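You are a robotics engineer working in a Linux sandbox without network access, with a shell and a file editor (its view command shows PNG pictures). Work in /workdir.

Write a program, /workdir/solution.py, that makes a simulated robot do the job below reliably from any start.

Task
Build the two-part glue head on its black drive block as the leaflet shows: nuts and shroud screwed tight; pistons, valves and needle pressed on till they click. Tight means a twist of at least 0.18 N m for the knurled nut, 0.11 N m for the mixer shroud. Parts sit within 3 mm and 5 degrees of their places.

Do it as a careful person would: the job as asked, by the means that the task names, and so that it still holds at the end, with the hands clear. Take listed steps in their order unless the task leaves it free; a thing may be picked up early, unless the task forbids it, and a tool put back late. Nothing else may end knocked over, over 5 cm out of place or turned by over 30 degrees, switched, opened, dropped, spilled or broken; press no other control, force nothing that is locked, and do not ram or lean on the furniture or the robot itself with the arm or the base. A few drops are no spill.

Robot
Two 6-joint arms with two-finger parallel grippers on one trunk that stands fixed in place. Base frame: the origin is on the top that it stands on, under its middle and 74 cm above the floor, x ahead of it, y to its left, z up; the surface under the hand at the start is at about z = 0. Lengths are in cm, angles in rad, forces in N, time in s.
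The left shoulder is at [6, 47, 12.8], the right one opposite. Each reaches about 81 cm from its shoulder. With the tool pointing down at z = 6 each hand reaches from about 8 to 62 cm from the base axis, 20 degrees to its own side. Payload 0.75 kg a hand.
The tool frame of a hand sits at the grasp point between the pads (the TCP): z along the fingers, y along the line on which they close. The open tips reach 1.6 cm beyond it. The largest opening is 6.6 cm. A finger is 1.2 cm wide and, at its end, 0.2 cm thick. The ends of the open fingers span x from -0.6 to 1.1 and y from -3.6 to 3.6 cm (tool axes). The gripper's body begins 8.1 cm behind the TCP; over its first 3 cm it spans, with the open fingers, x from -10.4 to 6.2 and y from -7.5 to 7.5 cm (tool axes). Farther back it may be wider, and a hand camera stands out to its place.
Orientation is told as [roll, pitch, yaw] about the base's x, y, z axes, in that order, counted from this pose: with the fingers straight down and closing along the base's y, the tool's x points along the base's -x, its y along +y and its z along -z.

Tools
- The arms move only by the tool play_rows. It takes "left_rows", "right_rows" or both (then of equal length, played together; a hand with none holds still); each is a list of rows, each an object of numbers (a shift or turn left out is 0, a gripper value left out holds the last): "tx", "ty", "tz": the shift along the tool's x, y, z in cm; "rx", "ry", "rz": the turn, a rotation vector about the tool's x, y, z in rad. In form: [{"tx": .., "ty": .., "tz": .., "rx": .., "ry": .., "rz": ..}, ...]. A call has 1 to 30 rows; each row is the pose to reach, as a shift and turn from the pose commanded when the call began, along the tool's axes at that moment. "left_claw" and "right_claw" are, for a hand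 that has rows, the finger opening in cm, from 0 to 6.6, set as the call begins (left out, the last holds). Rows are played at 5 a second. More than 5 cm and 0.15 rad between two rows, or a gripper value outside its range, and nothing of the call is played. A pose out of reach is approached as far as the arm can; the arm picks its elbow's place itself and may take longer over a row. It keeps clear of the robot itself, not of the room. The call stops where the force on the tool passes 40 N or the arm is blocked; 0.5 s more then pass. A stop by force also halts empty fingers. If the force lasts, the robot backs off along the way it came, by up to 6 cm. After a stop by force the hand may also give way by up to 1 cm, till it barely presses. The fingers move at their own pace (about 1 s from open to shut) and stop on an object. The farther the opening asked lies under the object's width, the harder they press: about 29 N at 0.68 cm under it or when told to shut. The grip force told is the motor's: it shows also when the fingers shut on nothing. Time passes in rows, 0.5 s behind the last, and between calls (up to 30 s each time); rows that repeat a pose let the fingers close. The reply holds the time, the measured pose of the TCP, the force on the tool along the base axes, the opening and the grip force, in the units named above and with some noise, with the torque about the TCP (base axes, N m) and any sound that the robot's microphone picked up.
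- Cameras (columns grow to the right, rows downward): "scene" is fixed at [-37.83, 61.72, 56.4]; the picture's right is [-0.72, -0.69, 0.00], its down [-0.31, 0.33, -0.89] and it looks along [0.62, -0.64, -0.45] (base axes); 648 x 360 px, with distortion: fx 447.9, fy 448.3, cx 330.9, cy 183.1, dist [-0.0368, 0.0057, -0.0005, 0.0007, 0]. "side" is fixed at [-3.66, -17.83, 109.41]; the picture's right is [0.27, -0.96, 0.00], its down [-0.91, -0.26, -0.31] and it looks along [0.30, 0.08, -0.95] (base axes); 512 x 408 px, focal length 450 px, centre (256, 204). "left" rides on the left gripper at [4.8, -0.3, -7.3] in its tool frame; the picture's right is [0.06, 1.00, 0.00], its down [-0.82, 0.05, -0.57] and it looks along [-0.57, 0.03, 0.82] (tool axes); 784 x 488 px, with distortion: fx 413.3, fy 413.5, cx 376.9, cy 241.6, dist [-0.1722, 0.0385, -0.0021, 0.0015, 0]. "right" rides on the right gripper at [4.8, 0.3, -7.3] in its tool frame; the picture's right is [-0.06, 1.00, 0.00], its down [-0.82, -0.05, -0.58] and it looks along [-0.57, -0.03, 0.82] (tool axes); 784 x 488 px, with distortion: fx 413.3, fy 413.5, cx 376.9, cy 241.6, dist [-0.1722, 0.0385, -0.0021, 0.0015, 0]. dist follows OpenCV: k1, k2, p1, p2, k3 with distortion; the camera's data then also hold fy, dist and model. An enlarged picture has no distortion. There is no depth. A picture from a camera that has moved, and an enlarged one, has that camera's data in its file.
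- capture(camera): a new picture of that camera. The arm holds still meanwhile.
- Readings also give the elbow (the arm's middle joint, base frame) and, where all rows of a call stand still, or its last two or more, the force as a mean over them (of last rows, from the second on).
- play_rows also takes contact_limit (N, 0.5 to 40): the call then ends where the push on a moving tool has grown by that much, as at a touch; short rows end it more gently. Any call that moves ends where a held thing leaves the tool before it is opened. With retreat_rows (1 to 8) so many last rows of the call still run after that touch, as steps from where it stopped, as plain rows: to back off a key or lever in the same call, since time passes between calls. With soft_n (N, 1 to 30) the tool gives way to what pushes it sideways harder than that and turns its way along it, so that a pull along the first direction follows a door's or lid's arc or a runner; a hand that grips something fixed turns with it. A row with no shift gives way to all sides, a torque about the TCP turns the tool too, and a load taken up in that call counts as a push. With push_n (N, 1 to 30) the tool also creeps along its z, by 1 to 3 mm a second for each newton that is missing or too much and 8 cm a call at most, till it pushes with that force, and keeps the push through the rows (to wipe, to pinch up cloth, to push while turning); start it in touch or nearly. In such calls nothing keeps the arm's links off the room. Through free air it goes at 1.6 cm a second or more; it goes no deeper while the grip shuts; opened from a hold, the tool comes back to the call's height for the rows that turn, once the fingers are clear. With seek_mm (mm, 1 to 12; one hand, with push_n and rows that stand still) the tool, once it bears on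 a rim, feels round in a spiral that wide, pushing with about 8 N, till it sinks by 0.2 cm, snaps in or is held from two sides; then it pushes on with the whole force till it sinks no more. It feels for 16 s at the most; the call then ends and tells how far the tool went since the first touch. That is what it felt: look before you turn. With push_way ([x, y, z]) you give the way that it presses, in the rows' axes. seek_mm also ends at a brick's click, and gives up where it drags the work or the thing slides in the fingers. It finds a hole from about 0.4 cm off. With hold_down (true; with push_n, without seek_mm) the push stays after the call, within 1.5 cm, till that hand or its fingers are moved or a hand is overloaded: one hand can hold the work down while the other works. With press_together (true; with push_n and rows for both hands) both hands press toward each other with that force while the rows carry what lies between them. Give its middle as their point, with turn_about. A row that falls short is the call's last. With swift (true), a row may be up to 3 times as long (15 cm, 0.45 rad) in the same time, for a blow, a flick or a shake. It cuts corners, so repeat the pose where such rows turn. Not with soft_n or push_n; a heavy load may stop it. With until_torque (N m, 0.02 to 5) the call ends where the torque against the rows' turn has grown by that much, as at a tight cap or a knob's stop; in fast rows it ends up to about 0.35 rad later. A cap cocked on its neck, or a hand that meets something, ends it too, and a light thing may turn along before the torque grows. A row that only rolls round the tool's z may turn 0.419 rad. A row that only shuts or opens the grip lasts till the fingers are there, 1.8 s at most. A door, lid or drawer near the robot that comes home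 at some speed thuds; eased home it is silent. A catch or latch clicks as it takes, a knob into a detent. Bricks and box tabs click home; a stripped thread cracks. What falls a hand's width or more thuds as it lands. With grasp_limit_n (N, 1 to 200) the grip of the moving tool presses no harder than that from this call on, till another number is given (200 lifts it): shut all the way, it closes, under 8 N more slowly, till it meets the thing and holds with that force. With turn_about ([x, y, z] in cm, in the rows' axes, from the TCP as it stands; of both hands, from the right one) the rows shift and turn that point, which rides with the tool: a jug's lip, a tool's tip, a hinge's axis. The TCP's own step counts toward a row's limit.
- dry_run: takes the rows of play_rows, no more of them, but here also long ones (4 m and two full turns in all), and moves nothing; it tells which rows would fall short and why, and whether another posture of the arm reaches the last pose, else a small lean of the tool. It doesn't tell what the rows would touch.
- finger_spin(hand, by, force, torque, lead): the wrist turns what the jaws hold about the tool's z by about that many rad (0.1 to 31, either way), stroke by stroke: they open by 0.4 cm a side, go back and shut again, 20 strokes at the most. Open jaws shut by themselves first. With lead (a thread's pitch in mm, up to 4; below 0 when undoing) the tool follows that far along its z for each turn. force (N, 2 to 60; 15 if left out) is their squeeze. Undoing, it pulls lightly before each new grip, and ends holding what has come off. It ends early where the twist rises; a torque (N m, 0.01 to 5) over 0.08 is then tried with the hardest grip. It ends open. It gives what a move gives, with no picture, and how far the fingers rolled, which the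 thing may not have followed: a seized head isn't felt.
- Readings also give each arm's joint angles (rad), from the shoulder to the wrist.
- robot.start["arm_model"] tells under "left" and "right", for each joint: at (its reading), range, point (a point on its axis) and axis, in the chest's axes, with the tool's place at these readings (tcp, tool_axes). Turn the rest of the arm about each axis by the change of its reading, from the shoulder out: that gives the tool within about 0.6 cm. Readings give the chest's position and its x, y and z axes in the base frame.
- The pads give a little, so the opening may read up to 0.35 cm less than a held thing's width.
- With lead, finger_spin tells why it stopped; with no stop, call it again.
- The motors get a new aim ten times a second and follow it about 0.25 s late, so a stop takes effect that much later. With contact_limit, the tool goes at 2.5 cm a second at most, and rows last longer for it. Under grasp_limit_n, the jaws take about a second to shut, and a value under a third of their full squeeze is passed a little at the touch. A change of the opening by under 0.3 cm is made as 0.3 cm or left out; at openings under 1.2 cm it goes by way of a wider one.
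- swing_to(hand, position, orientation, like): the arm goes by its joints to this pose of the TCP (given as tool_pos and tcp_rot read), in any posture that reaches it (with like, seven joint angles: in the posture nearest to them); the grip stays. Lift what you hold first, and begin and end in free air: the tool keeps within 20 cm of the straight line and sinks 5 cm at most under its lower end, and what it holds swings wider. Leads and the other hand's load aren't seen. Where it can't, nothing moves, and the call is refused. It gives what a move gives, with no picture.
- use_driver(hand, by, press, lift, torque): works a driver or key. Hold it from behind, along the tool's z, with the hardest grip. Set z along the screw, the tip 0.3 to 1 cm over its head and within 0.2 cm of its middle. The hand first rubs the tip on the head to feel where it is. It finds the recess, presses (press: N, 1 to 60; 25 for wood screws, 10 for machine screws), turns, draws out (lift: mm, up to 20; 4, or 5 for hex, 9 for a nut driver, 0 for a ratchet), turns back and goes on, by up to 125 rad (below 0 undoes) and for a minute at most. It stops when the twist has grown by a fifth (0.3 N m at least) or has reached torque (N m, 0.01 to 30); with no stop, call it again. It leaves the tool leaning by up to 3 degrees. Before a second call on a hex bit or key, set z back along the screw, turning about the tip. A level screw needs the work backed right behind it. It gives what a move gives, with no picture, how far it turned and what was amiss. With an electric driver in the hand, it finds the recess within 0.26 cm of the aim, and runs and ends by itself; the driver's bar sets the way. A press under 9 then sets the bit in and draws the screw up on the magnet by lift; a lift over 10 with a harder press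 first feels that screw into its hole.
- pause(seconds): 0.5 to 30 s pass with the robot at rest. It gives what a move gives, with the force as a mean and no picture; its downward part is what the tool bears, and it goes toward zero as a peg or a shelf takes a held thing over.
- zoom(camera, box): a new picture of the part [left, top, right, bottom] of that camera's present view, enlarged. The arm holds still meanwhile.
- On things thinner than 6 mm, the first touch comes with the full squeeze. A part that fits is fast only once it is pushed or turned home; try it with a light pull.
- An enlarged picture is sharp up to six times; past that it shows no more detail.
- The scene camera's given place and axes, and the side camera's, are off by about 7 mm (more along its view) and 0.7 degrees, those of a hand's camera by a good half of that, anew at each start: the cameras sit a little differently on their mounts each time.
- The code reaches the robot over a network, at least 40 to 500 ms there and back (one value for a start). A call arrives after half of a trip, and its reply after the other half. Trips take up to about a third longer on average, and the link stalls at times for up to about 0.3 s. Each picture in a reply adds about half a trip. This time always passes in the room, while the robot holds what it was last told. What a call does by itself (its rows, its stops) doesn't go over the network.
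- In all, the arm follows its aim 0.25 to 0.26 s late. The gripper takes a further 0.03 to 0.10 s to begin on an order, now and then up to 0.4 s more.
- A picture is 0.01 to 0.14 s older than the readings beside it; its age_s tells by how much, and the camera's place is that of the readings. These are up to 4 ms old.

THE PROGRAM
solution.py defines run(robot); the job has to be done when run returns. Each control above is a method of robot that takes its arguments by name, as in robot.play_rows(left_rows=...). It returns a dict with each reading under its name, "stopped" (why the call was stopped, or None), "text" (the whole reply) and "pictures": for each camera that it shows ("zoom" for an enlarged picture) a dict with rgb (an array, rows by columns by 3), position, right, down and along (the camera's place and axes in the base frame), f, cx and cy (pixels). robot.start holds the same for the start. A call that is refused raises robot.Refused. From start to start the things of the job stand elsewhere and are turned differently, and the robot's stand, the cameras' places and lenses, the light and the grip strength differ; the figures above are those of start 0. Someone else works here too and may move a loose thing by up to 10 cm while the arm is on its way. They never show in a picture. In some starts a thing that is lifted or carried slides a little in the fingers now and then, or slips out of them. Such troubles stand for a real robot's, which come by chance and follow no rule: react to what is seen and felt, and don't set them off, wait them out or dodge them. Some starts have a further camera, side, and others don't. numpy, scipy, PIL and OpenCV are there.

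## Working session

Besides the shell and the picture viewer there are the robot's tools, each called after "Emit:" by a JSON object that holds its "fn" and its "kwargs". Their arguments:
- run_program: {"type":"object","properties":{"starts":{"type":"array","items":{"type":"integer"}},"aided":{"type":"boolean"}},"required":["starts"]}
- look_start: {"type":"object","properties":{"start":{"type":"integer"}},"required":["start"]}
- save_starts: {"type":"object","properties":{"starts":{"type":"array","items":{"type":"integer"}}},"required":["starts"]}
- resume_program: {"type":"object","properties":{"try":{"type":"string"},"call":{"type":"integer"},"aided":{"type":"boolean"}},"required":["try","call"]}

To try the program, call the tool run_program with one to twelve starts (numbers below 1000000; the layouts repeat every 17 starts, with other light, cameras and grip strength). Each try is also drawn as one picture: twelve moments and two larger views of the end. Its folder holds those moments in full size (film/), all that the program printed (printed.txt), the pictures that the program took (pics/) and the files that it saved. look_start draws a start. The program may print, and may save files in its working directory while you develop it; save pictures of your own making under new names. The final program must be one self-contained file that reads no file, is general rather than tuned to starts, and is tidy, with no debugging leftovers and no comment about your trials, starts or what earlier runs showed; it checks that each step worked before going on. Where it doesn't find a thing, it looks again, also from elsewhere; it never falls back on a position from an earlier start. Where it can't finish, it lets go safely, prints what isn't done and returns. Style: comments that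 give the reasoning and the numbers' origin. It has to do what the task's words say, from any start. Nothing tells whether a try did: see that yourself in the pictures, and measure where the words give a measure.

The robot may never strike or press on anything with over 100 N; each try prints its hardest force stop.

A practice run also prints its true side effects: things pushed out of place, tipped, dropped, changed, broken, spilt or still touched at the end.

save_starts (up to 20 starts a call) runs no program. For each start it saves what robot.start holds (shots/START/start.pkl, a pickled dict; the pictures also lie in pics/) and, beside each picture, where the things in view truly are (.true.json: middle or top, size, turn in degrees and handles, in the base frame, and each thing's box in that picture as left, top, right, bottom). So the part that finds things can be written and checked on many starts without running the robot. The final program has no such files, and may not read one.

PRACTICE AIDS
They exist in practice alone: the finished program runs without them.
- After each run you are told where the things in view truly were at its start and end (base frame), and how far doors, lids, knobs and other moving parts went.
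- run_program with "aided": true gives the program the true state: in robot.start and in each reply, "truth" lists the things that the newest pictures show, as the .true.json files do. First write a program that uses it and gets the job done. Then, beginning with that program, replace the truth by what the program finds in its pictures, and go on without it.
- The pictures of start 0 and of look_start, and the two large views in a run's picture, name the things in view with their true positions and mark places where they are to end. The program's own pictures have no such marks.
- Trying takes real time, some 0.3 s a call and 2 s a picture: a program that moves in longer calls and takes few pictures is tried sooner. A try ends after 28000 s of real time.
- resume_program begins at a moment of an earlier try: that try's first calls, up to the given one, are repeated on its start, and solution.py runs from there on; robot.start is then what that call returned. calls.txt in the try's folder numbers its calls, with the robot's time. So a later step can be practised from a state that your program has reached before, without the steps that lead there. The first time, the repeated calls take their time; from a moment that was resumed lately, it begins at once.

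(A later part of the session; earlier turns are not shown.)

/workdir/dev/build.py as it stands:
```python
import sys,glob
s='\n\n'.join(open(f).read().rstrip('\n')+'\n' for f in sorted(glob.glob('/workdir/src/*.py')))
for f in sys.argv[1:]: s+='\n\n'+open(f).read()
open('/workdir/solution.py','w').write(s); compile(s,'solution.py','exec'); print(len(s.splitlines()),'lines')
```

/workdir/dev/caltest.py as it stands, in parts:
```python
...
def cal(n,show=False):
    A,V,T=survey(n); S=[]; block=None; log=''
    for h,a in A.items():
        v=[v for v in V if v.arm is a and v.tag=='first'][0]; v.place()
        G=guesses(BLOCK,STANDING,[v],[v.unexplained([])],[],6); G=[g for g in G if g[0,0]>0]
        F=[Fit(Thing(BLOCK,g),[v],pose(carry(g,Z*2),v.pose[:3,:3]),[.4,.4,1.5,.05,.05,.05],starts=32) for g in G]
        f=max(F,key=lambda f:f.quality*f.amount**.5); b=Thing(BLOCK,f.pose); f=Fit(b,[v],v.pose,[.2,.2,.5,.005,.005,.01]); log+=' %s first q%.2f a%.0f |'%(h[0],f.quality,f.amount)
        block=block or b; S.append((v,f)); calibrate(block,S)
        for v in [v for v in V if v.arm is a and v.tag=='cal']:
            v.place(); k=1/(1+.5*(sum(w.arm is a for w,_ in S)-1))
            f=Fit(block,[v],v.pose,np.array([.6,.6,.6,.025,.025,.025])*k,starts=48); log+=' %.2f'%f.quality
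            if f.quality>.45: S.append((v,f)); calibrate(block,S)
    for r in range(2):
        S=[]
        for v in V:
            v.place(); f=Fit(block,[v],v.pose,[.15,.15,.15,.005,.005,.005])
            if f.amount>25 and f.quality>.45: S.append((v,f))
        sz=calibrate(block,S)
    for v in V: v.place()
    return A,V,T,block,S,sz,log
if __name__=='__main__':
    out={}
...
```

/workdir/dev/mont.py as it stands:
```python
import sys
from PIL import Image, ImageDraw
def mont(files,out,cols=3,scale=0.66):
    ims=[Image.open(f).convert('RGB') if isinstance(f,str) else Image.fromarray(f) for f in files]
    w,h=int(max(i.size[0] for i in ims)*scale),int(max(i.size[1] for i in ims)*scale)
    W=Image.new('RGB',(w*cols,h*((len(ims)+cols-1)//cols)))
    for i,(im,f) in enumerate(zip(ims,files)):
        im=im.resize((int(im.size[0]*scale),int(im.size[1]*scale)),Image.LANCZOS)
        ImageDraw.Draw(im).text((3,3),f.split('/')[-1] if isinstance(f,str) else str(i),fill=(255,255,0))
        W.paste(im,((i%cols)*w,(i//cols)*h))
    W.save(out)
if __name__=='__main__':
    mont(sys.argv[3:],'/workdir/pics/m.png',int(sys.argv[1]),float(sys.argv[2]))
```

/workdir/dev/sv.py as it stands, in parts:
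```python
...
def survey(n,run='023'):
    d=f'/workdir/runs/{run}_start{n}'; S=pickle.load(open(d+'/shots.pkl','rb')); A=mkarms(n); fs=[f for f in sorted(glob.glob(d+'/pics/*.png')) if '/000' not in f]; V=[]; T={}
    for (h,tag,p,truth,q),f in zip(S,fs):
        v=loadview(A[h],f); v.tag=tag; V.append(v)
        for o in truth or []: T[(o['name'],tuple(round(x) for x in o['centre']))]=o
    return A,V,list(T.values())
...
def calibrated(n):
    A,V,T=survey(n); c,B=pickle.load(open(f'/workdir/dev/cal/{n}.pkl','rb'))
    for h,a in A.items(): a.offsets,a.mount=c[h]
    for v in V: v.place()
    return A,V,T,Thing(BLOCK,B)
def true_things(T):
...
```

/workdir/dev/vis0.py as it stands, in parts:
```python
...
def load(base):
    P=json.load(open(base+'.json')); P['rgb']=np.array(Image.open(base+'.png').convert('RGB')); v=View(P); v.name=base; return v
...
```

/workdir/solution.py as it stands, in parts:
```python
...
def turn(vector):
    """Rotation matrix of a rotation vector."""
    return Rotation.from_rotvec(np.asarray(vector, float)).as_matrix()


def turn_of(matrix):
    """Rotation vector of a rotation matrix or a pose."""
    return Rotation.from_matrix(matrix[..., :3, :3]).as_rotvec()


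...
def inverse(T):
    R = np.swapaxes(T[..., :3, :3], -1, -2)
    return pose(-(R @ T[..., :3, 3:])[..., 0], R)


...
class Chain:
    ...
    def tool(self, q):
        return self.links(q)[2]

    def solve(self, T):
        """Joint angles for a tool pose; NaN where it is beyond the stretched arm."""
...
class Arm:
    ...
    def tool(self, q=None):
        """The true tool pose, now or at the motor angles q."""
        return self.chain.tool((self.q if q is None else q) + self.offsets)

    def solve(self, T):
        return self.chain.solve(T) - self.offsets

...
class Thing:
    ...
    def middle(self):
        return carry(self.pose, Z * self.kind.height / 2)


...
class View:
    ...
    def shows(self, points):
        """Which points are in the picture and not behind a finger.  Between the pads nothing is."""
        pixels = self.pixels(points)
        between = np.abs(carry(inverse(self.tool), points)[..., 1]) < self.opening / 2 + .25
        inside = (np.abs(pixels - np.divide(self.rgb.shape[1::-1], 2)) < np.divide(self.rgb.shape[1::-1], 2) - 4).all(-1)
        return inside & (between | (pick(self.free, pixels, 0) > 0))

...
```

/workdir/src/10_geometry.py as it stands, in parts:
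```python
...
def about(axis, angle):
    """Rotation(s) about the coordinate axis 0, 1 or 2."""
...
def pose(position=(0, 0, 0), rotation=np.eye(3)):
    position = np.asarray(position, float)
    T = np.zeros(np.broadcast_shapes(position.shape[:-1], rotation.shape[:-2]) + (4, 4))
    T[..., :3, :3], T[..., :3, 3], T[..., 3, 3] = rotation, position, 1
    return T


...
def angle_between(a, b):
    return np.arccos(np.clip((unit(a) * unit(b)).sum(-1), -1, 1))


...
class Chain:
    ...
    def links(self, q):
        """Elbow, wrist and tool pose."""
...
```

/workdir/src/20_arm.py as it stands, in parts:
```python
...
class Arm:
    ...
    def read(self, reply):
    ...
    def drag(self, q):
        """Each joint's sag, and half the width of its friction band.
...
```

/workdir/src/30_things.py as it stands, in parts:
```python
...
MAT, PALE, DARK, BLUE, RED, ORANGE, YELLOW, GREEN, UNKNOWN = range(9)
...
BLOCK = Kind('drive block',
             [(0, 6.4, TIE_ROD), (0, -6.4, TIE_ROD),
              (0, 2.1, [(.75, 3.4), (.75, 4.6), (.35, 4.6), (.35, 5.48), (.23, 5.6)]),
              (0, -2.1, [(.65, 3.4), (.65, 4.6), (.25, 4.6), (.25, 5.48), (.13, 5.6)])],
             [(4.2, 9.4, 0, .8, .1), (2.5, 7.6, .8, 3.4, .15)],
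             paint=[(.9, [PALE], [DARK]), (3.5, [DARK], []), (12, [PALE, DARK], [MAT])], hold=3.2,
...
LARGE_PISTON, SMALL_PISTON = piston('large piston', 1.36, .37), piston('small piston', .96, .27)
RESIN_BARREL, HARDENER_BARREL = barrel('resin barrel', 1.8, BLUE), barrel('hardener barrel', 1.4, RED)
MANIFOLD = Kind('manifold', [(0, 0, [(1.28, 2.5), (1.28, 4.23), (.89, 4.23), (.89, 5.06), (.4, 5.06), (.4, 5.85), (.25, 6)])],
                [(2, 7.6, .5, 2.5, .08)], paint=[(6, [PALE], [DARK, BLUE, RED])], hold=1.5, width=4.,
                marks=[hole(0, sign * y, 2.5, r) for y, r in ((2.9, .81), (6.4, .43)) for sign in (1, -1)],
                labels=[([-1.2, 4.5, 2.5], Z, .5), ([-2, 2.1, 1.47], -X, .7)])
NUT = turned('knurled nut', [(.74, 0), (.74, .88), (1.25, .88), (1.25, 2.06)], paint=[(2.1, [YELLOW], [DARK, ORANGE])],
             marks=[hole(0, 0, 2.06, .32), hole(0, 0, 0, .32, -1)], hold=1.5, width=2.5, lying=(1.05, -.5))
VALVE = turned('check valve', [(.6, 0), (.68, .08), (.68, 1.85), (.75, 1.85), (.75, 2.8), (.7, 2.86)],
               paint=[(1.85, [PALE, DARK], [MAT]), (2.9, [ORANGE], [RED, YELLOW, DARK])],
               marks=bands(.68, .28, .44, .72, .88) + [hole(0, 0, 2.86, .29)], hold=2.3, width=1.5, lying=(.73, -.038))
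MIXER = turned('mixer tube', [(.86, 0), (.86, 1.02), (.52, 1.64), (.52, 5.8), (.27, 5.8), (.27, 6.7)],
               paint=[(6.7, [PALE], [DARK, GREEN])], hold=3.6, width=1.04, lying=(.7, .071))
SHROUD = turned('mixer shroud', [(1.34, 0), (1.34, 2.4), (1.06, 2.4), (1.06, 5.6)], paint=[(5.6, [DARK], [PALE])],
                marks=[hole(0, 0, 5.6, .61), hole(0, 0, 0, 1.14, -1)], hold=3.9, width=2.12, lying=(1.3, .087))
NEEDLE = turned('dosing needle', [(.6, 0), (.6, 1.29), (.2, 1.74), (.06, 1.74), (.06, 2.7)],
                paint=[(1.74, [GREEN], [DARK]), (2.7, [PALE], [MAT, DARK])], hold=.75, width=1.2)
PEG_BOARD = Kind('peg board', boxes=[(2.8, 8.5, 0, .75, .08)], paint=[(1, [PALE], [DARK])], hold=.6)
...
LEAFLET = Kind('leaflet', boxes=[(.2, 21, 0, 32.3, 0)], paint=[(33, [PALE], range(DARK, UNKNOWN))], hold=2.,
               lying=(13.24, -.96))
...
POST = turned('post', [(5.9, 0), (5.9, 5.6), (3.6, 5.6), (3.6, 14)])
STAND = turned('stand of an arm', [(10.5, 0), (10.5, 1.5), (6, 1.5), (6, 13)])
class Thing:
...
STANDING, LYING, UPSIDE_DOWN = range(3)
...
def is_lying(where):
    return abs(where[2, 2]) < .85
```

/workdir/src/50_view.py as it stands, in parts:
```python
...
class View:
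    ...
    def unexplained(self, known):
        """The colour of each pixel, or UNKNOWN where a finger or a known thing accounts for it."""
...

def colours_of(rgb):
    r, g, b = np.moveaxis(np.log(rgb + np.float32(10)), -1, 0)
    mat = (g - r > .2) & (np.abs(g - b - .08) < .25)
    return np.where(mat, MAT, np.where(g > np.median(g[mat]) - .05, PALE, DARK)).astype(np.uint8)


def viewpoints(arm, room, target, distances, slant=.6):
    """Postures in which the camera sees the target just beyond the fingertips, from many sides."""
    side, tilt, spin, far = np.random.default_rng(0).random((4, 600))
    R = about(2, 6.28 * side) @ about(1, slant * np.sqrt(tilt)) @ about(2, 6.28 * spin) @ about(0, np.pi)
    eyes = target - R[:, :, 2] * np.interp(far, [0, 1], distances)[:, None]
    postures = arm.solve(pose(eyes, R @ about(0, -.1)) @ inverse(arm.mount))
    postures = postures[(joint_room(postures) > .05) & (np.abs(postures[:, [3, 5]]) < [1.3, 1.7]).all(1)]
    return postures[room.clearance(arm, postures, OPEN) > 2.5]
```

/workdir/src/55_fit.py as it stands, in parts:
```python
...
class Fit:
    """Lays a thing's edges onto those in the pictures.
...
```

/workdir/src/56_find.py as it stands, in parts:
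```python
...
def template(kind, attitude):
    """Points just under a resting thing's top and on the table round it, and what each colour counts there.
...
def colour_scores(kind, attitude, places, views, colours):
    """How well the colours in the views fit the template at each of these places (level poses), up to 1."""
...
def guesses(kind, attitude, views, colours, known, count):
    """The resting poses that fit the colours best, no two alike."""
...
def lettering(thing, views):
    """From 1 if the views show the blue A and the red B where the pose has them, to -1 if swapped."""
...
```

View /workdir/pics/m.png

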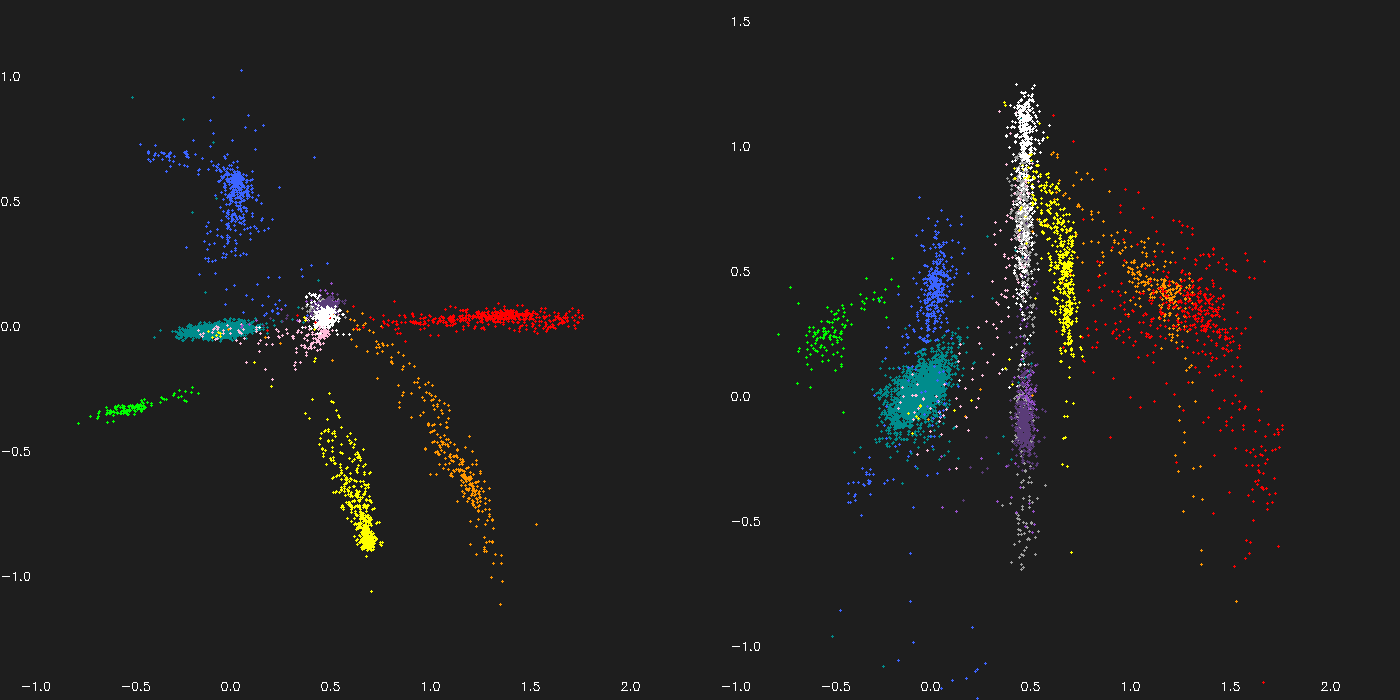

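```bash
cd /workdir; python3 - <<'E'
s=open('src/50_view.py').read()
i=s.index('def colours_of('); j=s.index('def viewpoints(')
s=s[:i]+'''# Logarithms of red over green and of blue over green, less the mat's own, which takes out the colour cast.
HUES = {MAT: (0, 0), PALE: (.52, .06), BLUE: (.1, .45), RED: (1.15, .05), ORANGE: (1.05, -.4),
        YELLOW: (.62, -.5), GREEN: (-.3, -.27)}


def colours_of(rgb):
    """Names the colour of each pixel.  Greys are pale or dark by comparison with the mat."""
    light = np.log(rgb + np.float32(10))
    r, g, b = (some := light[::5, ::5].reshape(-1, 3)).T
    usual = np.log([[60., 100, 93]] * 100)   # counts only if hardly any mat is in view
    light -= np.median(np.r_[some[(g - r > .2) & (np.abs(g - b - .08) < .25)], usual], axis=0)
    red, blue = light[..., 0] - light[..., 1], light[..., 2] - light[..., 1]
    colours = np.array(list(HUES), np.uint8)[np.argmin([(red - u) ** 2 + 3 * (blue - v) ** 2 for u, v in HUES.values()], 0)]
    colours[(colours == PALE) & (light.mean(2) < .27)] = DARK
    return colours


'''+s[j:]
open('src/50_view.py','w').write(s)
s=open('src/56_find.py').read()
s+='''

def settle(thing, views, known, doubt=.3):
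    """Fits a thing that rests on something, and is known to about `doubt` cm."""
    kind = thing.kind
    heading = min(1.5 * doubt / kind.radius, .3)
    if is_lying(thing.pose) and kind is not LEAFLET:   # it may lie with one end on something
        frame = pose(thing.middle, about(2, np.arctan2(thing.pose[1, 2], thing.pose[0, 2])))
        return Fit(thing, views, frame, [doubt, doubt, .12, 1e-3, .05, heading], known)
    return Fit(thing, views, pose(thing.middle), [doubt, doubt, .04, .002, .002, heading if kind.boxes else 1e-3], known)


def likeness(thing, views, colours):
    """How well the colours in the views fit a resting thing, up to 1."""
    attitude = LYING if is_lying(thing.pose) else STANDING if thing.pose[2, 2] > 0 else UPSIDE_DOWN
    rest = template(thing.kind, attitude)[0]
    axis = 2 if attitude == LYING else 0
    R = about(2, np.arctan2(*thing.pose[1::-1, axis]) - np.arctan2(*rest[1::-1, axis]))
    place = pose(thing.middle - R @ Thing(thing.kind, rest).middle, R)
    return colour_scores(thing.kind, attitude, place[None], views, colours)[0]


def find(kind, views, known, attitudes=(STANDING, LYING)):
    """Fits of the places at which a thing of this kind may be, each with a score, the best first."""
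    colours, fits = [view.unexplained(known) for view in views], []
    for attitude in attitudes:
        for where in guesses(kind, attitude, views, colours, known, 4):
            fit = settle(Thing(kind, where), views, known, .15 + .04 * kind.radius)
            found = Thing(kind, fit.pose)
            fit.colour = likeness(found, views, colours)
            fit.score = fit.colour + fit.quality + .5 * lettering(found, views)
            fits.append(fit)
    return sorted(fits, key=lambda fit: -fit.score)
'''
open('src/56_find.py','w').write(s)
E
cat > dev/findtest.py <<'E'
from sv import *
FIXED=[Thing(POST,pose())]+[Thing(STAND,pose([6,y,0])) for y in(47,-47)]
ORDER=[LEAFLET,PEG_BOARD,MANIFOLD,RESIN_BARREL,HARDENER_BARREL,NUT,NUT,VALVE,VALVE,SHROUD,LARGE_PISTON,SMALL_PISTON,MIXER,NEEDLE]
def findall(V,block,truth,verbose=True):
    known=FIXED+[block]; s=''; V=[v for v in V if v.tag!='cal']
    for k in ORDER:
        t0=time.time(); F=find(k,V,known,(LYING,) if k is LEAFLET else (STANDING,) if k is PEG_BOARD else (STANDING,LYING))
        if not F: s+=' %s NONE;'%k.name; continue
        f=F[0]; th=Thing(k,f.pose); known.append(th); tr=[t for t in truth if t.kind is k]
        other=[g for g in F if np.linalg.norm(g.pose[:3,3]-f.pose[:3,3])>1 and (k is not PEG_BOARD) and not(k in(NUT,VALVE) and min(np.linalg.norm(Thing(k,g.pose).middle-t.middle) for t in tr)<1 and np.linalg.norm(Thing(k,g.pose).middle-th.middle)>2)]
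        if tr:
            t=min(tr,key=lambda t:np.linalg.norm(t.middle-th.middle)); e=np.linalg.norm(th.middle-t.middle); a=np.degrees(angle_between(t.pose[:3,2],th.pose[:3,2]) if not k is MANIFOLD else angle_between(t.pose[:3,0],th.pose[:3,0]))
        else: e=a=-1
        s+=' %s %s%.1f/%.0f c%.1f q%.1f m%.1f;'%(k.name.replace('mixer ','')[:4],'!!' if e>1.5 or a>15 else '',e,a,f.colour,f.quality,f.score-other[0].score if other else 9)
    return known,s
if __name__=='__main__':
    for n in map(int,sys.argv[1:]):
        A,V,T,block=calibrated(n); t=time.time(); known,s=findall(V,block,true_things(T)); print(n,'%.0fs'%(time.time()-t),s,flush=True)
        pickle.dump([(t.kind.name,t.pose) for t in known[4:]],open(f'/workdir/dev/cal/f{n}.pkl','wb'))
E
python3 dev/build.py; cd dev; export OMP_NUM_THREADS=1; python3 findtest.py 0 1 2 3 4 5 > /tmp/a & python3 findtest.py 6 7 8 9 10 11 >/tmp/b; wait; cat /tmp/a /tmp/b
```

```text
1125 lines
0 34s  leaf !!2.3/0 c0.6 q0.8 m0.1; peg  0.4/0 c0.9 q0.6 m9.0; mani !!0.9/179 c0.7 q0.5 m0.1; resi 1.2/0 c0.7 q0.5 m0.3; hard 0.8/0 c0.7 q0.6 m0.4; knur 0.2/0 c0.8 q0.6 m0.1; knur !!1.5/63 c0.8 q0.4 m0.0; chec 0.7/3 c0.8 q0.5 m1.0; chec 0.8/2 c0.7 q0.6 m0.9; shro !!0.8/82 c0.7 q0.3 m0.0; larg 0.7/0 c0.8 q0.6 m0.4; smal 0.7/0 c0.8 q0.6 m0.2; tube 0.8/0 c0.7 q0.4 m0.1; dosi 0.5/7 c0.8 q0.4 m0.0;
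1 35s  leaf !!3.8/0 c0.7 q0.7 m0.2; peg  0.5/0 c1.0 q0.7 m9.0; mani 0.8/0 c0.7 q0.6 m0.6; resi !!67.0/93 c0.7 q0.2 m0.0; hard 0.6/0 c0.7 q0.6 m0.4; knur 0.4/0 c0.8 q0.7 m0.3; knur 0.7/0 c0.8 q0.8 m0.3; chec 0.6/3 c0.7 q0.6 m0.7; chec 0.5/4 c0.9 q0.6 m0.4; shro !!0.6/95 c0.8 q0.4 m0.4; larg 0.6/0 c0.8 q0.7 m0.4; smal 0.5/0 c0.9 q0.6 m0.2; tube 0.6/0 c0.8 q0.7 m0.1; dosi 0.7/1 c0.9 q0.6 m0.3;
2 39s  leaf 0.4/0 c0.7 q0.9 m0.1; peg  0.6/0 c1.0 q0.6 m9.0; mani 0.2/1 c0.8 q0.7 m0.9; resi 0.2/0 c0.7 q0.6 m0.2; hard 0.6/0 c0.6 q0.6 m0.5; knur 0.3/0 c0.7 q0.7 m0.2; knur 0.6/0 c0.7 q0.7 m0.2; chec 0.5/5 c0.8 q0.6 m0.4; chec 0.6/6 c0.8 q0.6 m0.4; shro !!0.4/83 c0.8 q0.4 m0.3; larg 0.2/0 c0.9 q0.7 m0.5; smal 0.2/0 c0.8 q0.7 m0.2; tube 0.5/0 c0.8 q0.6 m0.3; dosi 0.4/2 c0.9 q0.6 m0.3;
3 30s  leaf 0.7/1 c0.7 q0.9 m0.2; peg  0.6/0 c0.9 q0.7 m9.0; mani 0.4/1 c0.8 q0.6 m0.7; resi 0.3/0 c0.6 q0.6 m0.3; hard 0.3/0 c0.7 q0.6 m0.4; knur 0.1/0 c0.8 q0.7 m0.2; knur 0.9/0 c0.8 q0.6 m0.2; chec 0.6/4 c0.8 q0.6 m1.1; chec 0.6/7 c0.7 q0.6 m0.8; shro !!0.8/130 c0.8 q0.4 m0.4; larg 0.4/0 c0.7 q0.7 m0.3; smal 0.6/0 c0.8 q0.6 m0.2; tube 0.3/0 c0.8 q0.6 m0.0; dosi 0.5/3 c0.8 q0.7 m0.2;
4 33s  leaf 0.8/0 c0.6 q0.9 m0.6; peg  0.7/0 c0.9 q0.7 m9.0; mani !!0.8/180 c0.8 q0.5 m0.2; resi 0.7/0 c0.7 q0.5 m0.3; hard 0.6/0 c0.6 q0.6 m0.3; knur 0.7/0 c0.7 q0.6 m0.2; knur 0.6/0 c0.6 q0.7 m0.3; chec 0.6/4 c0.8 q0.6 m0.7; chec 0.6/1 c0.8 q0.6 m1.0; shro !!0.7/111 c0.7 q0.4 m0.3; larg 0.6/0 c0.8 q0.6 m0.4; smal 0.6/0 c0.8 q0.7 m0.2; tube 0.6/0 c0.8 q0.6 m0.4; dosi 0.6/5 c0.9 q0.6 m0.3;
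5 32s  leaf !!3.1/1 c0.7 q0.7 m0.1; peg  0.9/0 c0.9 q0.6 m9.0; mani 0.8/2 c0.8 q0.7 m0.7; resi 0.3/0 c0.7 q0.6 m0.5; hard 0.7/0 c0.7 q0.6 m0.3; knur 0.9/0 c0.8 q0.6 m0.1; knur 0.8/0 c0.7 q0.6 m0.1; chec 0.4/1 c0.7 q0.5 m0.6; chec 0.4/3 c0.8 q0.5 m0.3; shro !!1.2/102 c0.8 q0.4 m0.5; larg 0.4/0 c0.8 q0.6 m0.4; smal 0.9/0 c0.8 q0.6 m0.2; tube 0.9/0 c0.8 q0.6 m0.4; dosi 0.9/4 c0.9 q0.6 m0.3;
6 58s  leaf !!61.2/36 c0.7 q0.1 m0.1; peg  0.4/0 c0.9 q0.6 m9.0; mani 0.3/0 c0.8 q0.5 m0.5; resi 0.5/0 c0.7 q0.5 m0.4; hard 0.3/0 c0.7 q0.6 m0.4; knur 0.4/0 c0.8 q0.7 m0.9; knur 0.5/0 c0.8 q0.6 m0.1; chec 0.4/4 c0.8 q0.6 m0.7; chec 0.4/3 c0.9 q0.6 m0.8; shro !!0.4/93 c0.9 q0.4 m0.5; larg 0.4/0 c0.8 q0.6 m0.4; smal !!24.0/0 c0.8 q0.4 m0.1; tube 0.4/0 c0.9 q0.5 m0.4; dosi 0.4/1 c0.9 q0.6 m0.3;
7 41s  leaf 0.7/0 c0.6 q0.9 m0.1; peg  0.7/0 c0.9 q0.7 m9.0; mani !!37.0/67 c0.8 q0.4 m0.1; resi 0.9/0 c0.6 q0.5 m0.2; hard 0.7/0 c0.7 q0.6 m0.5; knur 0.7/0 c0.8 q0.6 m0.1; knur 1.0/0 c0.7 q0.5 m0.0; chec 0.6/7 c0.8 q0.6 m0.8; chec 0.9/3 c0.7 q0.6 m0.5; shro !!0.7/159 c0.7 q0.5 m0.3; larg 0.9/0 c0.8 q0.5 m0.3; smal 0.9/0 c0.8 q0.5 m0.1; tube 0.7/0 c0.8 q0.6 m0.3; dosi 0.7/1 c0.9 q0.6 m0.3;
8 32s  leaf 0.4/0 c0.7 q0.9 m0.1; peg  0.3/0 c0.9 q0.7 m9.0; mani 0.3/0 c0.7 q0.7 m0.7; resi 0.4/0 c0.7 q0.6 m0.4; hard 0.3/0 c0.7 q0.6 m0.4; knur 0.3/0 c0.8 q0.7 m0.2; knur 0.3/0 c0.7 q0.7 m0.2; chec 0.4/6 c0.7 q0.6 m0.9; chec 0.4/6 c0.8 q0.6 m0.4; shro !!0.3/170 c0.7 q0.4 m0.3; larg 0.3/0 c0.7 q0.6 m0.4; smal 0.3/0 c0.9 q0.6 m0.2; tube 0.3/0 c0.8 q0.6 m0.5; dosi 0.3/4 c0.9 q0.5 m0.3;
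9 39s  leaf !!2.2/0 c0.6 q0.9 m0.8; peg  0.2/0 c1.0 q0.7 m9.0; mani 0.2/0 c0.8 q0.7 m0.8; resi 0.2/0 c0.7 q0.6 m0.3; hard 0.1/0 c0.7 q0.7 m0.5; knur 0.0/0 c0.8 q0.7 m0.2; knur 0.2/0 c0.8 q0.7 m0.2; chec 0.3/3 c0.7 q0.6 m0.9; chec 0.3/4 c0.8 q0.6 m0.5; shro !!0.4/68 c0.7 q0.5 m0.1; larg 0.0/0 c0.8 q0.7 m0.4; smal 0.2/0 c0.8 q0.6 m0.2; tube 0.2/0 c0.8 q0.5 m0.1; dosi 0.3/1 c0.9 q0.6 m0.4;
10 33s  leaf 0.8/0 c0.8 q0.9 m0.0; peg  0.8/0 c0.9 q0.6 m9.0; mani 0.5/1 c0.7 q0.6 m0.5; resi 0.6/0 c0.6 q0.6 m0.3; hard 0.8/0 c0.7 q0.6 m0.3; knur 0.2/0 c0.7 q0.6 m0.2; knur 0.9/0 c0.8 q0.5 m0.1; chec 0.7/1 c0.8 q0.6 m0.6; chec 0.7/1 c0.8 q0.6 m0.7; shro !!1.0/109 c0.7 q0.4 m0.0; larg 0.5/0 c0.8 q0.6 m0.4; smal 0.6/0 c0.8 q0.7 m0.2; tube 0.7/0 c0.8 q0.6 m0.3; dosi !!53.9/168 c0.8 q0.4 m0.1;
11 40s  leaf !!5.0/0 c0.6 q0.8 m0.3; peg  0.3/0 c0.9 q0.6 m9.0; mani 0.5/0 c0.7 q0.6 m0.5; resi 0.4/0 c0.6 q0.6 m0.3; hard 0.3/0 c0.7 q0.6 m0.7; knur 0.3/0 c0.8 q0.6 m0.2; knur 0.3/0 c0.8 q0.6 m0.2; chec 0.5/5 c0.7 q0.6 m0.8; chec 0.5/6 c0.8 q0.5 m0.8; shro !!0.3/87 c0.8 q0.5 m0.3; larg 0.4/0 c0.8 q0.6 m0.3; smal 0.4/0 c0.8 q0.6 m0.3; tube !!59.3/96 c0.6 q0.5 m0.0; dosi 0.4/2 c0.9 q0.6 m0.3;
```

```bash
cd /workdir; cat > src/58_calibrate.py <<'E'
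# ---------------------------------------------------------------- calibration
# The hands lie degrees from where they are read, because each joint's reading is off by a fixed
# amount.  Things that stand still, seen from many sides, tell these offsets and how the cameras sit.

def calibrate(sightings):
    """Sets the arms' offsets and mounts, and the things' places, from pairs of a view and a fit in its frame."""
    views, fits = zip(*sightings)
    arms, things = list({view.arm: 0 for view in views}), list({fit.thing: 0 for fit in fits})
    owner, shown = np.array([[arms.index(view.arm), things.index(fit.thing)] for view, fit in sightings]).T
    q, places = np.array([view.q for view in views]), np.array([thing.pose for thing in things])
    seen = inverse(np.array([fit.pose for fit in fits])) @ np.array([fit.frame for fit in fits])
    # A fit is half as good as its edges claim; the arm repeats its model to 0.3 mm and 1.5 mrad.
    scatter = 4 * np.linalg.inv([fit.information + 1e-3 * np.eye(6) for fit in fits]) + np.diag(np.repeat([.03, .0015], 3) ** 2)
    roots = np.linalg.cholesky(np.linalg.inv(scatter))
    usual = np.r_[np.tile(np.repeat([.03, .25, .005], [6, 3, 3]), len(arms)), np.tile([3, 3, .1], len(things))]

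    def misfits(x):
        own, moves = np.split(x * usual, [12 * len(arms)])
        cameras, moves = np.empty_like(seen), moves.reshape(-1, 3)
        for i, (arm, errors) in enumerate(zip(arms, own.reshape(-1, 12))):
            arm.offsets, arm.mount = errors[:6], arm.told_mount @ pose(errors[6:9], turn(errors[9:]))
            cameras[owner == i] = arm.tool(q[owner == i]) @ arm.mount
        now = pose(places[:, :3, 3] + moves * [1, 1, 0], about(2, moves[:, 2]) @ places[:, :3, :3])
        for thing, where in zip(things, now):
            thing.pose = where
        left = inverse(cameras) @ now[shown] @ seen
        return np.einsum('ij,ijk->ik', np.c_[left[:, :3, 3], turn_of(left)], roots)

    x, trust = np.zeros(len(usual)), np.ones((len(fits), 1))
    for _ in range(6):   # Gauss-Newton; a view whose fit went astray counts less each time
        misfit = (trust * misfits(x)).ravel()
        J = np.array([(trust * misfits(x + step)).ravel() - misfit for step in 1e-4 * np.eye(len(x))]) * 1e4
        x -= np.linalg.solve(J @ J.T + np.eye(len(x)), J @ misfit + x)
        sizes = np.linalg.norm(misfits(x), axis=1)
        trust = 1 / np.hypot(1, (sizes[:, None] / max(3, 1.5 * np.median(sizes))) ** 2)
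    return sizes
E
python3 dev/build.py; cd dev; sed -i 's/calibrate(block,S)/calibrate(S)/g; s/block=block or b; S.append/block=block or b; f.thing=block; S.append/' caltest.py; cat > cal2.py <<'E'
from sv import *
import solution
def errs(th,truth):
    return np.array([t.pose[:2,3]-u for t,u in zip(th,truth)])
for n in map(int,sys.argv[1:]):
    A,V,T,block=calibrated(n); th=[t for t in true_things(T) if t.pose[2,2]>.99 and t.pose[2,3]<.1]; truth=[t.pose[:2,3].copy() for t in th]
    for t in th: t.pose=settle(t,V,[block],.5).pose; t.pose=pose(t.pose[:3,3]*[1,1,0],about(2,turn_of(t.pose)[2]))
    e0=errs(th,truth); t0=time.time(); old={h:(a.offsets,a.mount) for h,a in A.items()}
    for r in range(3):
        S=[]
        for v in V:
            v.place()
            for t in [block]+th:
                if not v.shows(t.middle[None])[0]: continue
                k=2 if r==0 else 1
                f=Fit(t,[v],v.pose,np.array([.15,.15,.2,.004,.004,.004])*k,th+[block],starts=8)
                if f.amount>6 and f.quality>.5: S.append((v,f))
        sz=calibrate(S)
    e=errs(th,truth); print(n,'%.0fs'%(time.time()-t0),len(S),'block',block.pose[:2,3],'%.2f'%np.degrees(turn_of(block.pose)[2]),'err0',np.abs(e0).mean(0),'err',e.mean(0),np.abs(e).max(0),'misfit',np.percentile(sz,[50,90,100]),flush=True)
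    pickle.dump(({h:(a.offsets,a.mount) for h,a in A.items()},block.pose),open(f'/workdir/dev/cal/b{n}.pkl','wb'))
E
export OMP_NUM_THREADS=1; python3 cal2.py 0 1 2 3 4 5 > /tmp/a & python3 cal2.py 6 7 8 9 10 11 >/tmp/b; wait; cat /tmp/a /tmp/b
```

```text
1126 lines
0 4s 106 block [25.38 -3.19] -0.59 err0 [0.73 0.3 ] err [ 0.85 -0.23] [1.12 0.49] misfit [1.14 3.06 6.33]
1 5s 123 block [25.09  6.92] -0.44 err0 [0.59 0.05] err [ 0.53 -0.07] [0.76 0.18] misfit [0.65 1.49 2.84]
2 4s 91 block [19.09  2.11] -0.52 err0 [0.3  0.16] err [-0.38  0.14] [0.7  0.34] misfit [0.64 1.53 3.3 ]
3 4s 104 block [24.75 -2.83] 0.85 err0 [0.39 0.19] err [0.26 0.2 ] [0.84 0.35] misfit [0.6  1.31 3.6 ]
4 5s 128 block [23.85 -2.92] 0.11 err0 [0.57 0.04] err [-0.69  0.07] [0.84 0.15] misfit [0.78 1.84 4.12]
5 5s 122 block [24.59  6.53] -1.17 err0 [0.44 0.52] err [ 0.07 -0.45] [0.63 0.71] misfit [0.9  2.04 5.25]
6 4s 112 block [19.83 -7.94] -0.05 err0 [0.33 0.05] err [0.31 0.08] [0.38 0.15] misfit [1.   2.25 4.99]
7 5s 113 block [20.23  2.01] -0.24 err0 [0.84 0.09] err [ 0.68 -0.  ] [0.83 0.11] misfit [0.79 1.97 5.25]
8 4s 98 block [24.24 -2.74] 0.03 err0 [0.22 0.22] err [-0.29  0.28] [0.35 0.36] misfit [0.5  1.36 2.37]
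9 5s 114 block [19.54  1.94] 0.16 err0 [0.11 0.07] err [ 0.04 -0.05] [0.13 0.16] misfit [0.54 1.39 2.87]
10 5s 114 block [24.91  7.36] 0.55 err0 [0.46 0.34] err [0.38 0.36] [0.79 0.51] misfit [0.46 1.29 3.62]
11 4s 101 block [19.19 -3.12] 0.18 err0 [0.31 0.15] err [-0.34 -0.08] [0.45 0.12] misfit [0.55 1.28 2.45]
```

```bash
cd /workdir/dev; cat > cal2.py <<'E'
from sv import *
import solution,inspect
src=inspect.getsource(calibrate).replace("np.tile([3, 3, .1], len(things))]","np.tile([3, 3, .1], len(things)),[1,.02,.02]]").replace("moves.reshape(-1, 3)","moves.reshape(-1, 3); tb=moves[-1]; moves=moves[:-1]").replace("inverse(cameras) @ now","inverse(cameras) @ pose(Z*tb[0],turn([tb[1],tb[2],0])) @ now").replace("return sizes","return sizes,(x*usual)[-3:],np.sqrt(np.diag(np.linalg.inv(J@J.T+np.eye(len(x)))))[-3:]*usual[-3:]").replace('def calibrate','def cal3'); exec(src)
def errs(th,truth):
    P=np.array([t.pose[:2,3] for t in th]); Q=np.array(truth); a=P-P.mean(0); b=Q-Q.mean(0); an=np.arctan2(np.cross(b,a).sum(),(a*b).sum()); return a-b@about(2,an)[:2,:2].T,np.degrees(an)
for n in map(int,sys.argv[1:]):
    A,V,T,block=calibrated(n); th=[t for t in true_things(T) if t.pose[2,2]>.99 and t.pose[2,3]<.1]; truth=[t.pose[:2,3].copy() for t in th]
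    for t in th: t.pose=settle(t,V,[block],.5).pose; t.pose=pose(t.pose[:3,3]*[1,1,0],about(2,turn_of(t.pose)[2]))
    e0=errs(th,truth)[0]; t0=time.time(); old={h:(a.offsets,a.mount) for h,a in A.items()}
    for r in range(3):
        S=[]
        for v in V:
            v.place()
            for t in [block]+th:
                if not v.shows(t.middle[None])[0]: continue
                k=2 if r==0 else 1
                f=Fit(t,[v],v.pose,np.array([.15,.15,.2,.004,.004,.004])*k,th+[block],starts=8)
                if f.amount>6 and f.quality>.5: S.append((v,f))
        sz=calibrate(S)
    pickle.dump(({h:(a.offsets,a.mount) for h,a in A.items()},block.pose),open(f'/workdir/dev/cal/b{n}.pkl','wb'))
    e,an=errs(th,truth); dz=[np.abs((v.arm.chain.tool(v.q+old[v.arm.side][0])-v.tool)[2,3]) for v in V]; print(n,len(S),'yaw %.2f %.2f'%(np.degrees(turn_of(block.pose)[2]),an),'err0',np.abs(e0).max(0),'err',np.abs(e).max(0),'dz %.2f'%max(dz),'misfit %.2f'%np.median(sz),end=' ')
    sz,tb,sd=cal3(S); print('table',tb*[1,57,57],'sd',sd*[1,57,57],'%.2f'%np.median(sz),flush=True)
E
export OMP_NUM_THREADS=1; python3 -W ignore cal2.py 0 1 2 3 4 5 > /tmp/a & python3 -W ignore cal2.py 6 7 8 9 10 11 >/tmp/b; wait; cat /tmp/a /tmp/b
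```

```text
0 106 yaw -0.59 -0.50 err0 [0.09 0.3 ] err [0.08 0.25] dz 0.15 misfit 1.14 table [ 0.42  0.04 -0.29] sd [0.08 0.07 0.08] 1.02
1 123 yaw -0.44 -0.48 err0 [0.06 0.04] err [0.05 0.04] dz 0.06 misfit 0.65 table [ 0.02  0.22 -0.01] sd [0.07 0.08 0.07] 0.53
2 91 yaw -0.52 -0.50 err0 [0.06 0.09] err [0.05 0.1 ] dz 0.05 misfit 0.64 table [0.25 0.08 0.19] sd [0.07 0.07 0.07] 0.51
3 104 yaw 0.85 0.90 err0 [0.05 0.05] err [0.04 0.08] dz 0.09 misfit 0.60 table [ 0.15  0.04 -0.03] sd [0.07 0.07 0.07] 0.57
4 128 yaw 0.11 0.22 err0 [0.08 0.07] err [0.08 0.1 ] dz 0.08 misfit 0.78 table [ 0.29  0.02 -0.03] sd [0.07 0.07 0.07] 0.73
5 122 yaw -1.17 -1.13 err0 [0.08 0.12] err [0.09 0.12] dz 0.17 misfit 0.90 table [ 0.32 -0.1  -0.32] sd [0.07 0.08 0.07] 0.68
6 112 yaw -0.05 -0.09 err0 [0.08 0.05] err [0.07 0.06] dz 0.13 misfit 1.00 table [0.2  0.26 0.28] sd [0.08 0.08 0.07] 0.95
7 113 yaw -0.24 -0.24 err0 [0.06 0.09] err [0.05 0.1 ] dz 0.11 misfit 0.79 table [0.29 0.01 0.2 ] sd [0.06 0.07 0.07] 0.71
8 98 yaw 0.03 0.07 err0 [0.07 0.06] err [0.05 0.08] dz 0.11 misfit 0.50 table [ 0.15 -0.06  0.1 ] sd [0.07 0.07 0.07] 0.50
9 114 yaw 0.16 0.18 err0 [0.06 0.08] err [0.07 0.08] dz 0.10 misfit 0.54 table [ 0.21 -0.02 -0.02] sd [0.06 0.07 0.06] 0.50
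10 114 yaw 0.55 0.57 err0 [0.06 0.12] err [0.06 0.04] dz 0.09 misfit 0.46 table [ 0.11 -0.06  0.18] sd [0.08 0.08 0.08] 0.43
11 101 yaw 0.18 0.19 err0 [0.04 0.07] err [0.04 0.07] dz 0.16 misfit 0.55 table [0.12 0.11 0.22] sd [0.06 0.07 0.07] 0.46
```

```bash
cd /workdir/dev; cat > cal4.py <<'E'
from sv import *
def general(sightings,extra,cam):
    views, fits = zip(*sightings)
    arms, things = list({view.arm: 0 for view in views}), list({fit.thing: 0 for fit in fits})
    owner, shown = np.array([[arms.index(view.arm), things.index(fit.thing)] for view, fit in sightings]).T
    q, places = np.array([view.q for view in views]), np.array([thing.pose for thing in things])
    seen = inverse(np.array([fit.pose for fit in fits])) @ np.array([fit.frame for fit in fits])
    scatter = 4 * np.linalg.inv([fit.information + 1e-3 * np.eye(6) for fit in fits]) + np.diag(np.repeat([.03, .0015], 3) ** 2)
    roots = np.linalg.cholesky(np.linalg.inv(scatter)); sag=np.array([v.arm.drag(v.q)[0] for v in views])
    usual = np.r_[np.tile(np.repeat([.03, .25, .005], [6, 3, 3]), len(arms)), np.tile([3, 3, .1], len(things)),extra]
    def misfits(x):
        own, moves,ex = np.split(x * usual, [12 * len(arms),len(x)-len(extra)])
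        cameras, moves = np.empty_like(seen), moves.reshape(-1, 3)
        for i, (arm, e) in enumerate(zip(arms, own.reshape(-1, 12))):
            cameras[owner == i] = cam(arm,i,q[owner == i]+e[:6],sag[owner==i],ex) @ arm.told_mount @ pose(e[6:9], turn(e[9:]))
        now = pose(places[:, :3, 3] + moves * [1, 1, 0], about(2, moves[:, 2]) @ places[:, :3, :3])
        left = inverse(cameras) @ now[shown] @ seen
        return np.einsum('ij,ijk->ik', np.c_[left[:, :3, 3], turn_of(left)], roots)
    x, trust = np.zeros(len(usual)), np.ones((len(fits), 1))
    for _ in range(6):
        misfit = (trust * misfits(x)).ravel()
        J = np.array([(trust * misfits(x + step)).ravel() - misfit for step in 1e-4 * np.eye(len(x))]) * 1e4
        x -= np.linalg.solve(J @ J.T + np.eye(len(x)), J @ misfit + x)
        sizes = np.linalg.norm(misfits(x), axis=1); trust = 1 / np.hypot(1, (sizes[:, None] / max(3, 1.5 * np.median(sizes))) ** 2)
    return np.minimum(sizes,3)@np.minimum(sizes,3),(x*usual)[len(x)-len(extra):],x*usual
def tilt(e): return pose([25,0,0])@pose(Z*e[0],turn([e[1],e[2],0]))@pose([-25,0,0])
M={'none':([],lambda a,i,q,s,e:a.chain.tool(q)),
 'table':([.5,.01,.01],lambda a,i,q,s,e:tilt(e)@a.chain.tool(q)),
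 'bases':([.5,.01,.01]*2+[.4,.4],lambda a,i,q,s,e:pose([i*e[6],i*e[7],0])@tilt(e[3*i:3*i+3])@a.chain.tool(q)),
 'sag':([.5,.01,.01]+[1]*4,lambda a,i,q,s,e:tilt(e)@a.chain.tool(q+s*np.r_[0,e[3:7],0])),
 'gain':([.5,.01,.01]+[.02]*12,lambda a,i,q,s,e:tilt(e)@a.chain.tool(q+(q-q.mean(0))*e[3+6*i:9+6*i]))}
for n in map(int,sys.argv[1:]):
    A,V,T=survey(n); c,B=pickle.load(open(f'/workdir/dev/cal/b{n}.pkl','rb')); block=Thing(BLOCK,B)
    for h,a in A.items(): a.offsets,a.mount=c[h]
    for v in V: v.place()
    th=[t for t in true_things(T) if t.pose[2,2]>.99 and t.pose[2,3]<.1]
    for t in th: t.pose=settle(t,V,[block],.5).pose; t.pose=pose(t.pose[:3,3]*[1,1,0],about(2,turn_of(t.pose)[2]))
    S=[]
    for v in V:
        for t in [block]+th:
            if not v.shows(t.middle[None])[0]: continue
            f=Fit(t,[v],v.pose,np.array([.15,.15,.2,.004,.004,.004]),th+[block],starts=8)
            if f.amount>6 and f.quality>.5: S.append((v,f))
    R={k:general(S,*m) for k,m in M.items()}
    print(n,{k:round(r[0]) for k,r in R.items()},'table',R['table'][1]*[1,57,57],'bases',R['bases'][1]*([1,57,57]*2+[1,1]),'sag',R['sag'][1][3:],flush=True)
E
export OMP_NUM_THREADS=1; python3 -W ignore cal4.py 0 1 2 3 4 5 > /tmp/a & python3 -W ignore cal4.py 6 7 8 9 10 11 >/tmp/b; wait; cat /tmp/a /tmp/b
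```

```text
0 {'none': 242, 'table': 211, 'bases': 146, 'sag': 182, 'gain': 121} table [-0.5  -0.02  0.34] bases [-0.4   0.1   0.25 -0.33  0.01  0.44  0.07 -0.5 ] sag [-0.51 -0.28 -1.29 -0.29]
1 {'none': 114, 'table': 100, 'bases': 68, 'sag': 99, 'gain': 71} table [-0.04 -0.2   0.01] bases [-0.2  -0.02  0.25 -0.17 -0.19 -0.3   0.07  0.2 ] sag [ 0.06  0.09 -0.15 -0.24]
2 {'none': 90, 'table': 72, 'bases': 37, 'sag': 51, 'gain': 37} table [-0.16 -0.08 -0.19] bases [-0.11 -0.04 -0.04  0.02  0.03 -0.41  0.05 -0.26] sag [-0.32  0.32 -0.22 -0.25]
3 {'none': 93, 'table': 84, 'bases': 63, 'sag': 66, 'gain': 59} table [-0.16 -0.04  0.03] bases [-0.1   0.01 -0.02 -0.17 -0.09  0.08 -0.09 -0.31] sag [-0.36  0.22 -0.78 -0.5 ]
4 {'none': 171, 'table': 155, 'bases': 81, 'sag': 107, 'gain': 73} table [-0.31 -0.02  0.02] bases [ 0.04 -0.19 -0.1  -0.19  0.03  0.06  0.   -0.45] sag [-0.51  0.44 -0.37  0.04]
5 {'none': 192, 'table': 134, 'bases': 125, 'sag': 117, 'gain': 102} table [-0.46  0.1   0.32] bases [-0.4   0.09  0.24 -0.39  0.01  0.34  0.04 -0.26] sag [-0.28  0.27 -0.92 -0.57]
6 {'none': 214, 'table': 182, 'bases': 103, 'sag': 166, 'gain': 138} table [-0.09 -0.26 -0.28] bases [-0.41  0.02  0.16 -0.15 -0.27 -0.46  0.01  0.49] sag [ 0.35 -0.29 -0.37 -0.31]
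7 {'none': 166, 'table': 146, 'bases': 134, 'sag': 128, 'gain': 105} table [-0.2  -0.01 -0.2 ] bases [ 0.06 -0.21 -0.43 -0.34 -0.21 -0.08  0.02 -0.23] sag [-0.25  0.42 -0.54 -0.5 ]
8 {'none': 70, 'table': 65, 'bases': 63, 'sag': 63, 'gain': 53} table [-0.11  0.06 -0.1 ] bases [-0.32  0.28 -0.06 -0.12  0.02 -0.05  0.08 -0.06] sag [-0.02 -0.23 -0.32  0.18]
9 {'none': 81, 'table': 67, 'bases': 59, 'sag': 62, 'gain': 46} table [-0.22  0.03  0.02] bases [-0.07 -0.1  -0.02 -0.23  0.02 -0.   -0.03 -0.13] sag [-0.19  0.13 -0.45 -0.21]
10 {'none': 93, 'table': 87, 'bases': 80, 'sag': 87, 'gain': 74} table [-0.04  0.07 -0.17] bases [-0.13  0.13 -0.15 -0.19 -0.09 -0.06 -0.01  0.16] sag [ 0.14 -0.07 -0.13  0.06]
11 {'none': 68, 'table': 51, 'bases': 46, 'sag': 45, 'gain': 40} table [-0.03 -0.11 -0.21] bases [ 0.1  -0.23 -0.24 -0.36 -0.39 -0.09 -0.06  0.03] sag [ 0.07 -0.23 -0.62 -0.01]
```

```bash
cd /workdir/dev; python3 - <<'E'
s=open('cal4.py').read()
s=s.replace("left = inverse(cameras) @ now[shown] @ seen","rel=inverse(cameras) @ now[shown]; rel[:,2,3]*=1+ex[-2:][owner]; left = rel @ seen")
i=s.index("M={"); j=s.index("for n in map")
s=s[:i]+'''def links(a,q,e):
    el,w,T=a.chain.links(q); T=T.copy(); T[:,:3,3]+=(el-a.chain.shoulder)*e[0]/30+(w-el)*e[1]/30; return T
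N=[1e-6]*2; F=[.01]*2
M={'none':(N,lambda a,i,q,s,e:a.chain.tool(q)),'f':(F,lambda a,i,q,s,e:a.chain.tool(q)),
 'dist':([.4,.4]+N,lambda a,i,q,s,e:pose([i*e[0],i*e[1],0])@a.chain.tool(q)),
 'table+f':([.5,.01,.01]+F,lambda a,i,q,s,e:tilt(e)@a.chain.tool(q)),
 'bases':([.5,.01,.01]*2+[.4,.4]+N,lambda a,i,q,s,e:pose([i*e[6],i*e[7],0])@tilt(e[3*i:3*i+3])@a.chain.tool(q)),
 'bases+f':([.5,.01,.01]*2+[.4,.4]+F,lambda a,i,q,s,e:pose([i*e[6],i*e[7],0])@tilt(e[3*i:3*i+3])@a.chain.tool(q)),
 'links':([.3]*4+N,lambda a,i,q,s,e:links(a,q,e[2*i:])),
 'links+f':([.3]*4+F,lambda a,i,q,s,e:links(a,q,e[2*i:]))}
'''+s[j:]
s=s[:s.index("    print(n,")]+"    print(n,*['%s %d'%(k,r[0]) for k,r in R.items()],'f',R['f'][1]*100,'b+f',R['bases+f'][1]*([1,57,57]*2+[1,1,100,100]),flush=True)\n"
open('cal4.py','w').write(s)
E
export OMP_NUM_THREADS=1; python3 -W ignore cal4.py 0 1 2 3 4 5 > /tmp/a & python3 -W ignore cal4.py 6 7 8 9 10 11 >/tmp/b; wait; cat /tmp/a /tmp/b; grep -ho '"f": [0-9.]*, "cx": [0-9.]*' ../shots/*/pics/000_left.json | sort | uniq -c
```

```text
0 none 241 f 241 dist 192 table+f 207 bases 146 bases+f 144 links 161 links+f 159 f [-0.19 -0.88] b+f [-0.39  0.09  0.24 -0.24  0.09  0.39  0.06 -0.49 -0.14 -0.79]
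1 none 114 f 116 dist 104 table+f 100 bases 68 bases+f 68 links 112 links+f 115 f [-0.47 -0.1 ] b+f [-0.19 -0.03  0.24 -0.13 -0.17 -0.32  0.07  0.21 -0.25 -0.21]
2 none 90 f 91 dist 66 table+f 72 bases 36 bases+f 37 links 43 links+f 43 f [-0.22  0.19] b+f [-0.02 -0.12 -0.09  0.01  0.03 -0.41  0.04 -0.26 -0.42  0.03]
3 none 93 f 93 dist 66 table+f 86 bases 62 bases+f 63 links 57 links+f 59 f [0.47 0.34] b+f [-0.15  0.06  0.02 -0.2  -0.12  0.1  -0.09 -0.32  0.32  0.34]
4 none 170 f 170 dist 91 table+f 154 bases 81 bases+f 79 links 64 links+f 63 f [ 0.3 -0.5] b+f [ 0.03 -0.18 -0.1  -0.08  0.14 -0.01  0.   -0.44  0.01 -0.74]
5 none 192 f 190 dist 167 table+f 132 bases 124 bases+f 122 links 143 links+f 143 f [-0.3  -0.13] b+f [-0.38  0.08  0.24 -0.41 -0.01  0.35  0.05 -0.26 -0.35  0.09]
6 none 213 f 203 dist 149 table+f 183 bases 103 bases+f 104 links 196 links+f 178 f [-0.91  0.12] b+f [-0.36 -0.03  0.12 -0.16 -0.27 -0.45  0.01  0.49 -0.39  0.05]
7 none 166 f 166 dist 162 table+f 145 bases 133 bases+f 133 links 138 links+f 137 f [0.   0.16] b+f [ 0.07 -0.21 -0.44 -0.36 -0.23 -0.06  0.02 -0.23 -0.06  0.1 ]
8 none 70 f 69 dist 70 table+f 62 bases 63 bases+f 61 links 62 links+f 61 f [-0.19 -0.23] b+f [-0.28  0.23 -0.09 -0.09  0.05 -0.07  0.08 -0.05 -0.27 -0.29]
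9 none 81 f 82 dist 74 table+f 68 bases 59 bases+f 60 links 53 links+f 55 f [-0.15 -0.57] b+f [-0.01 -0.17 -0.06 -0.11  0.13 -0.07 -0.03 -0.12 -0.31 -0.69]
10 none 93 f 91 dist 84 table+f 84 bases 79 bases+f 77 links 93 links+f 93 f [-0.79 -0.15] b+f [-0.08  0.08 -0.17 -0.18 -0.08 -0.08 -0.01  0.17 -0.73 -0.14]
11 none 68 f 68 dist 68 table+f 51 bases 45 bases+f 46 links 61 links+f 60 f [ 0.27 -0.41] b+f [ 0.06 -0.19 -0.22 -0.31 -0.36 -0.12 -0.06  0.03  0.19 -0.42]
     17 "f": 413.3, "cx": 376.9
```

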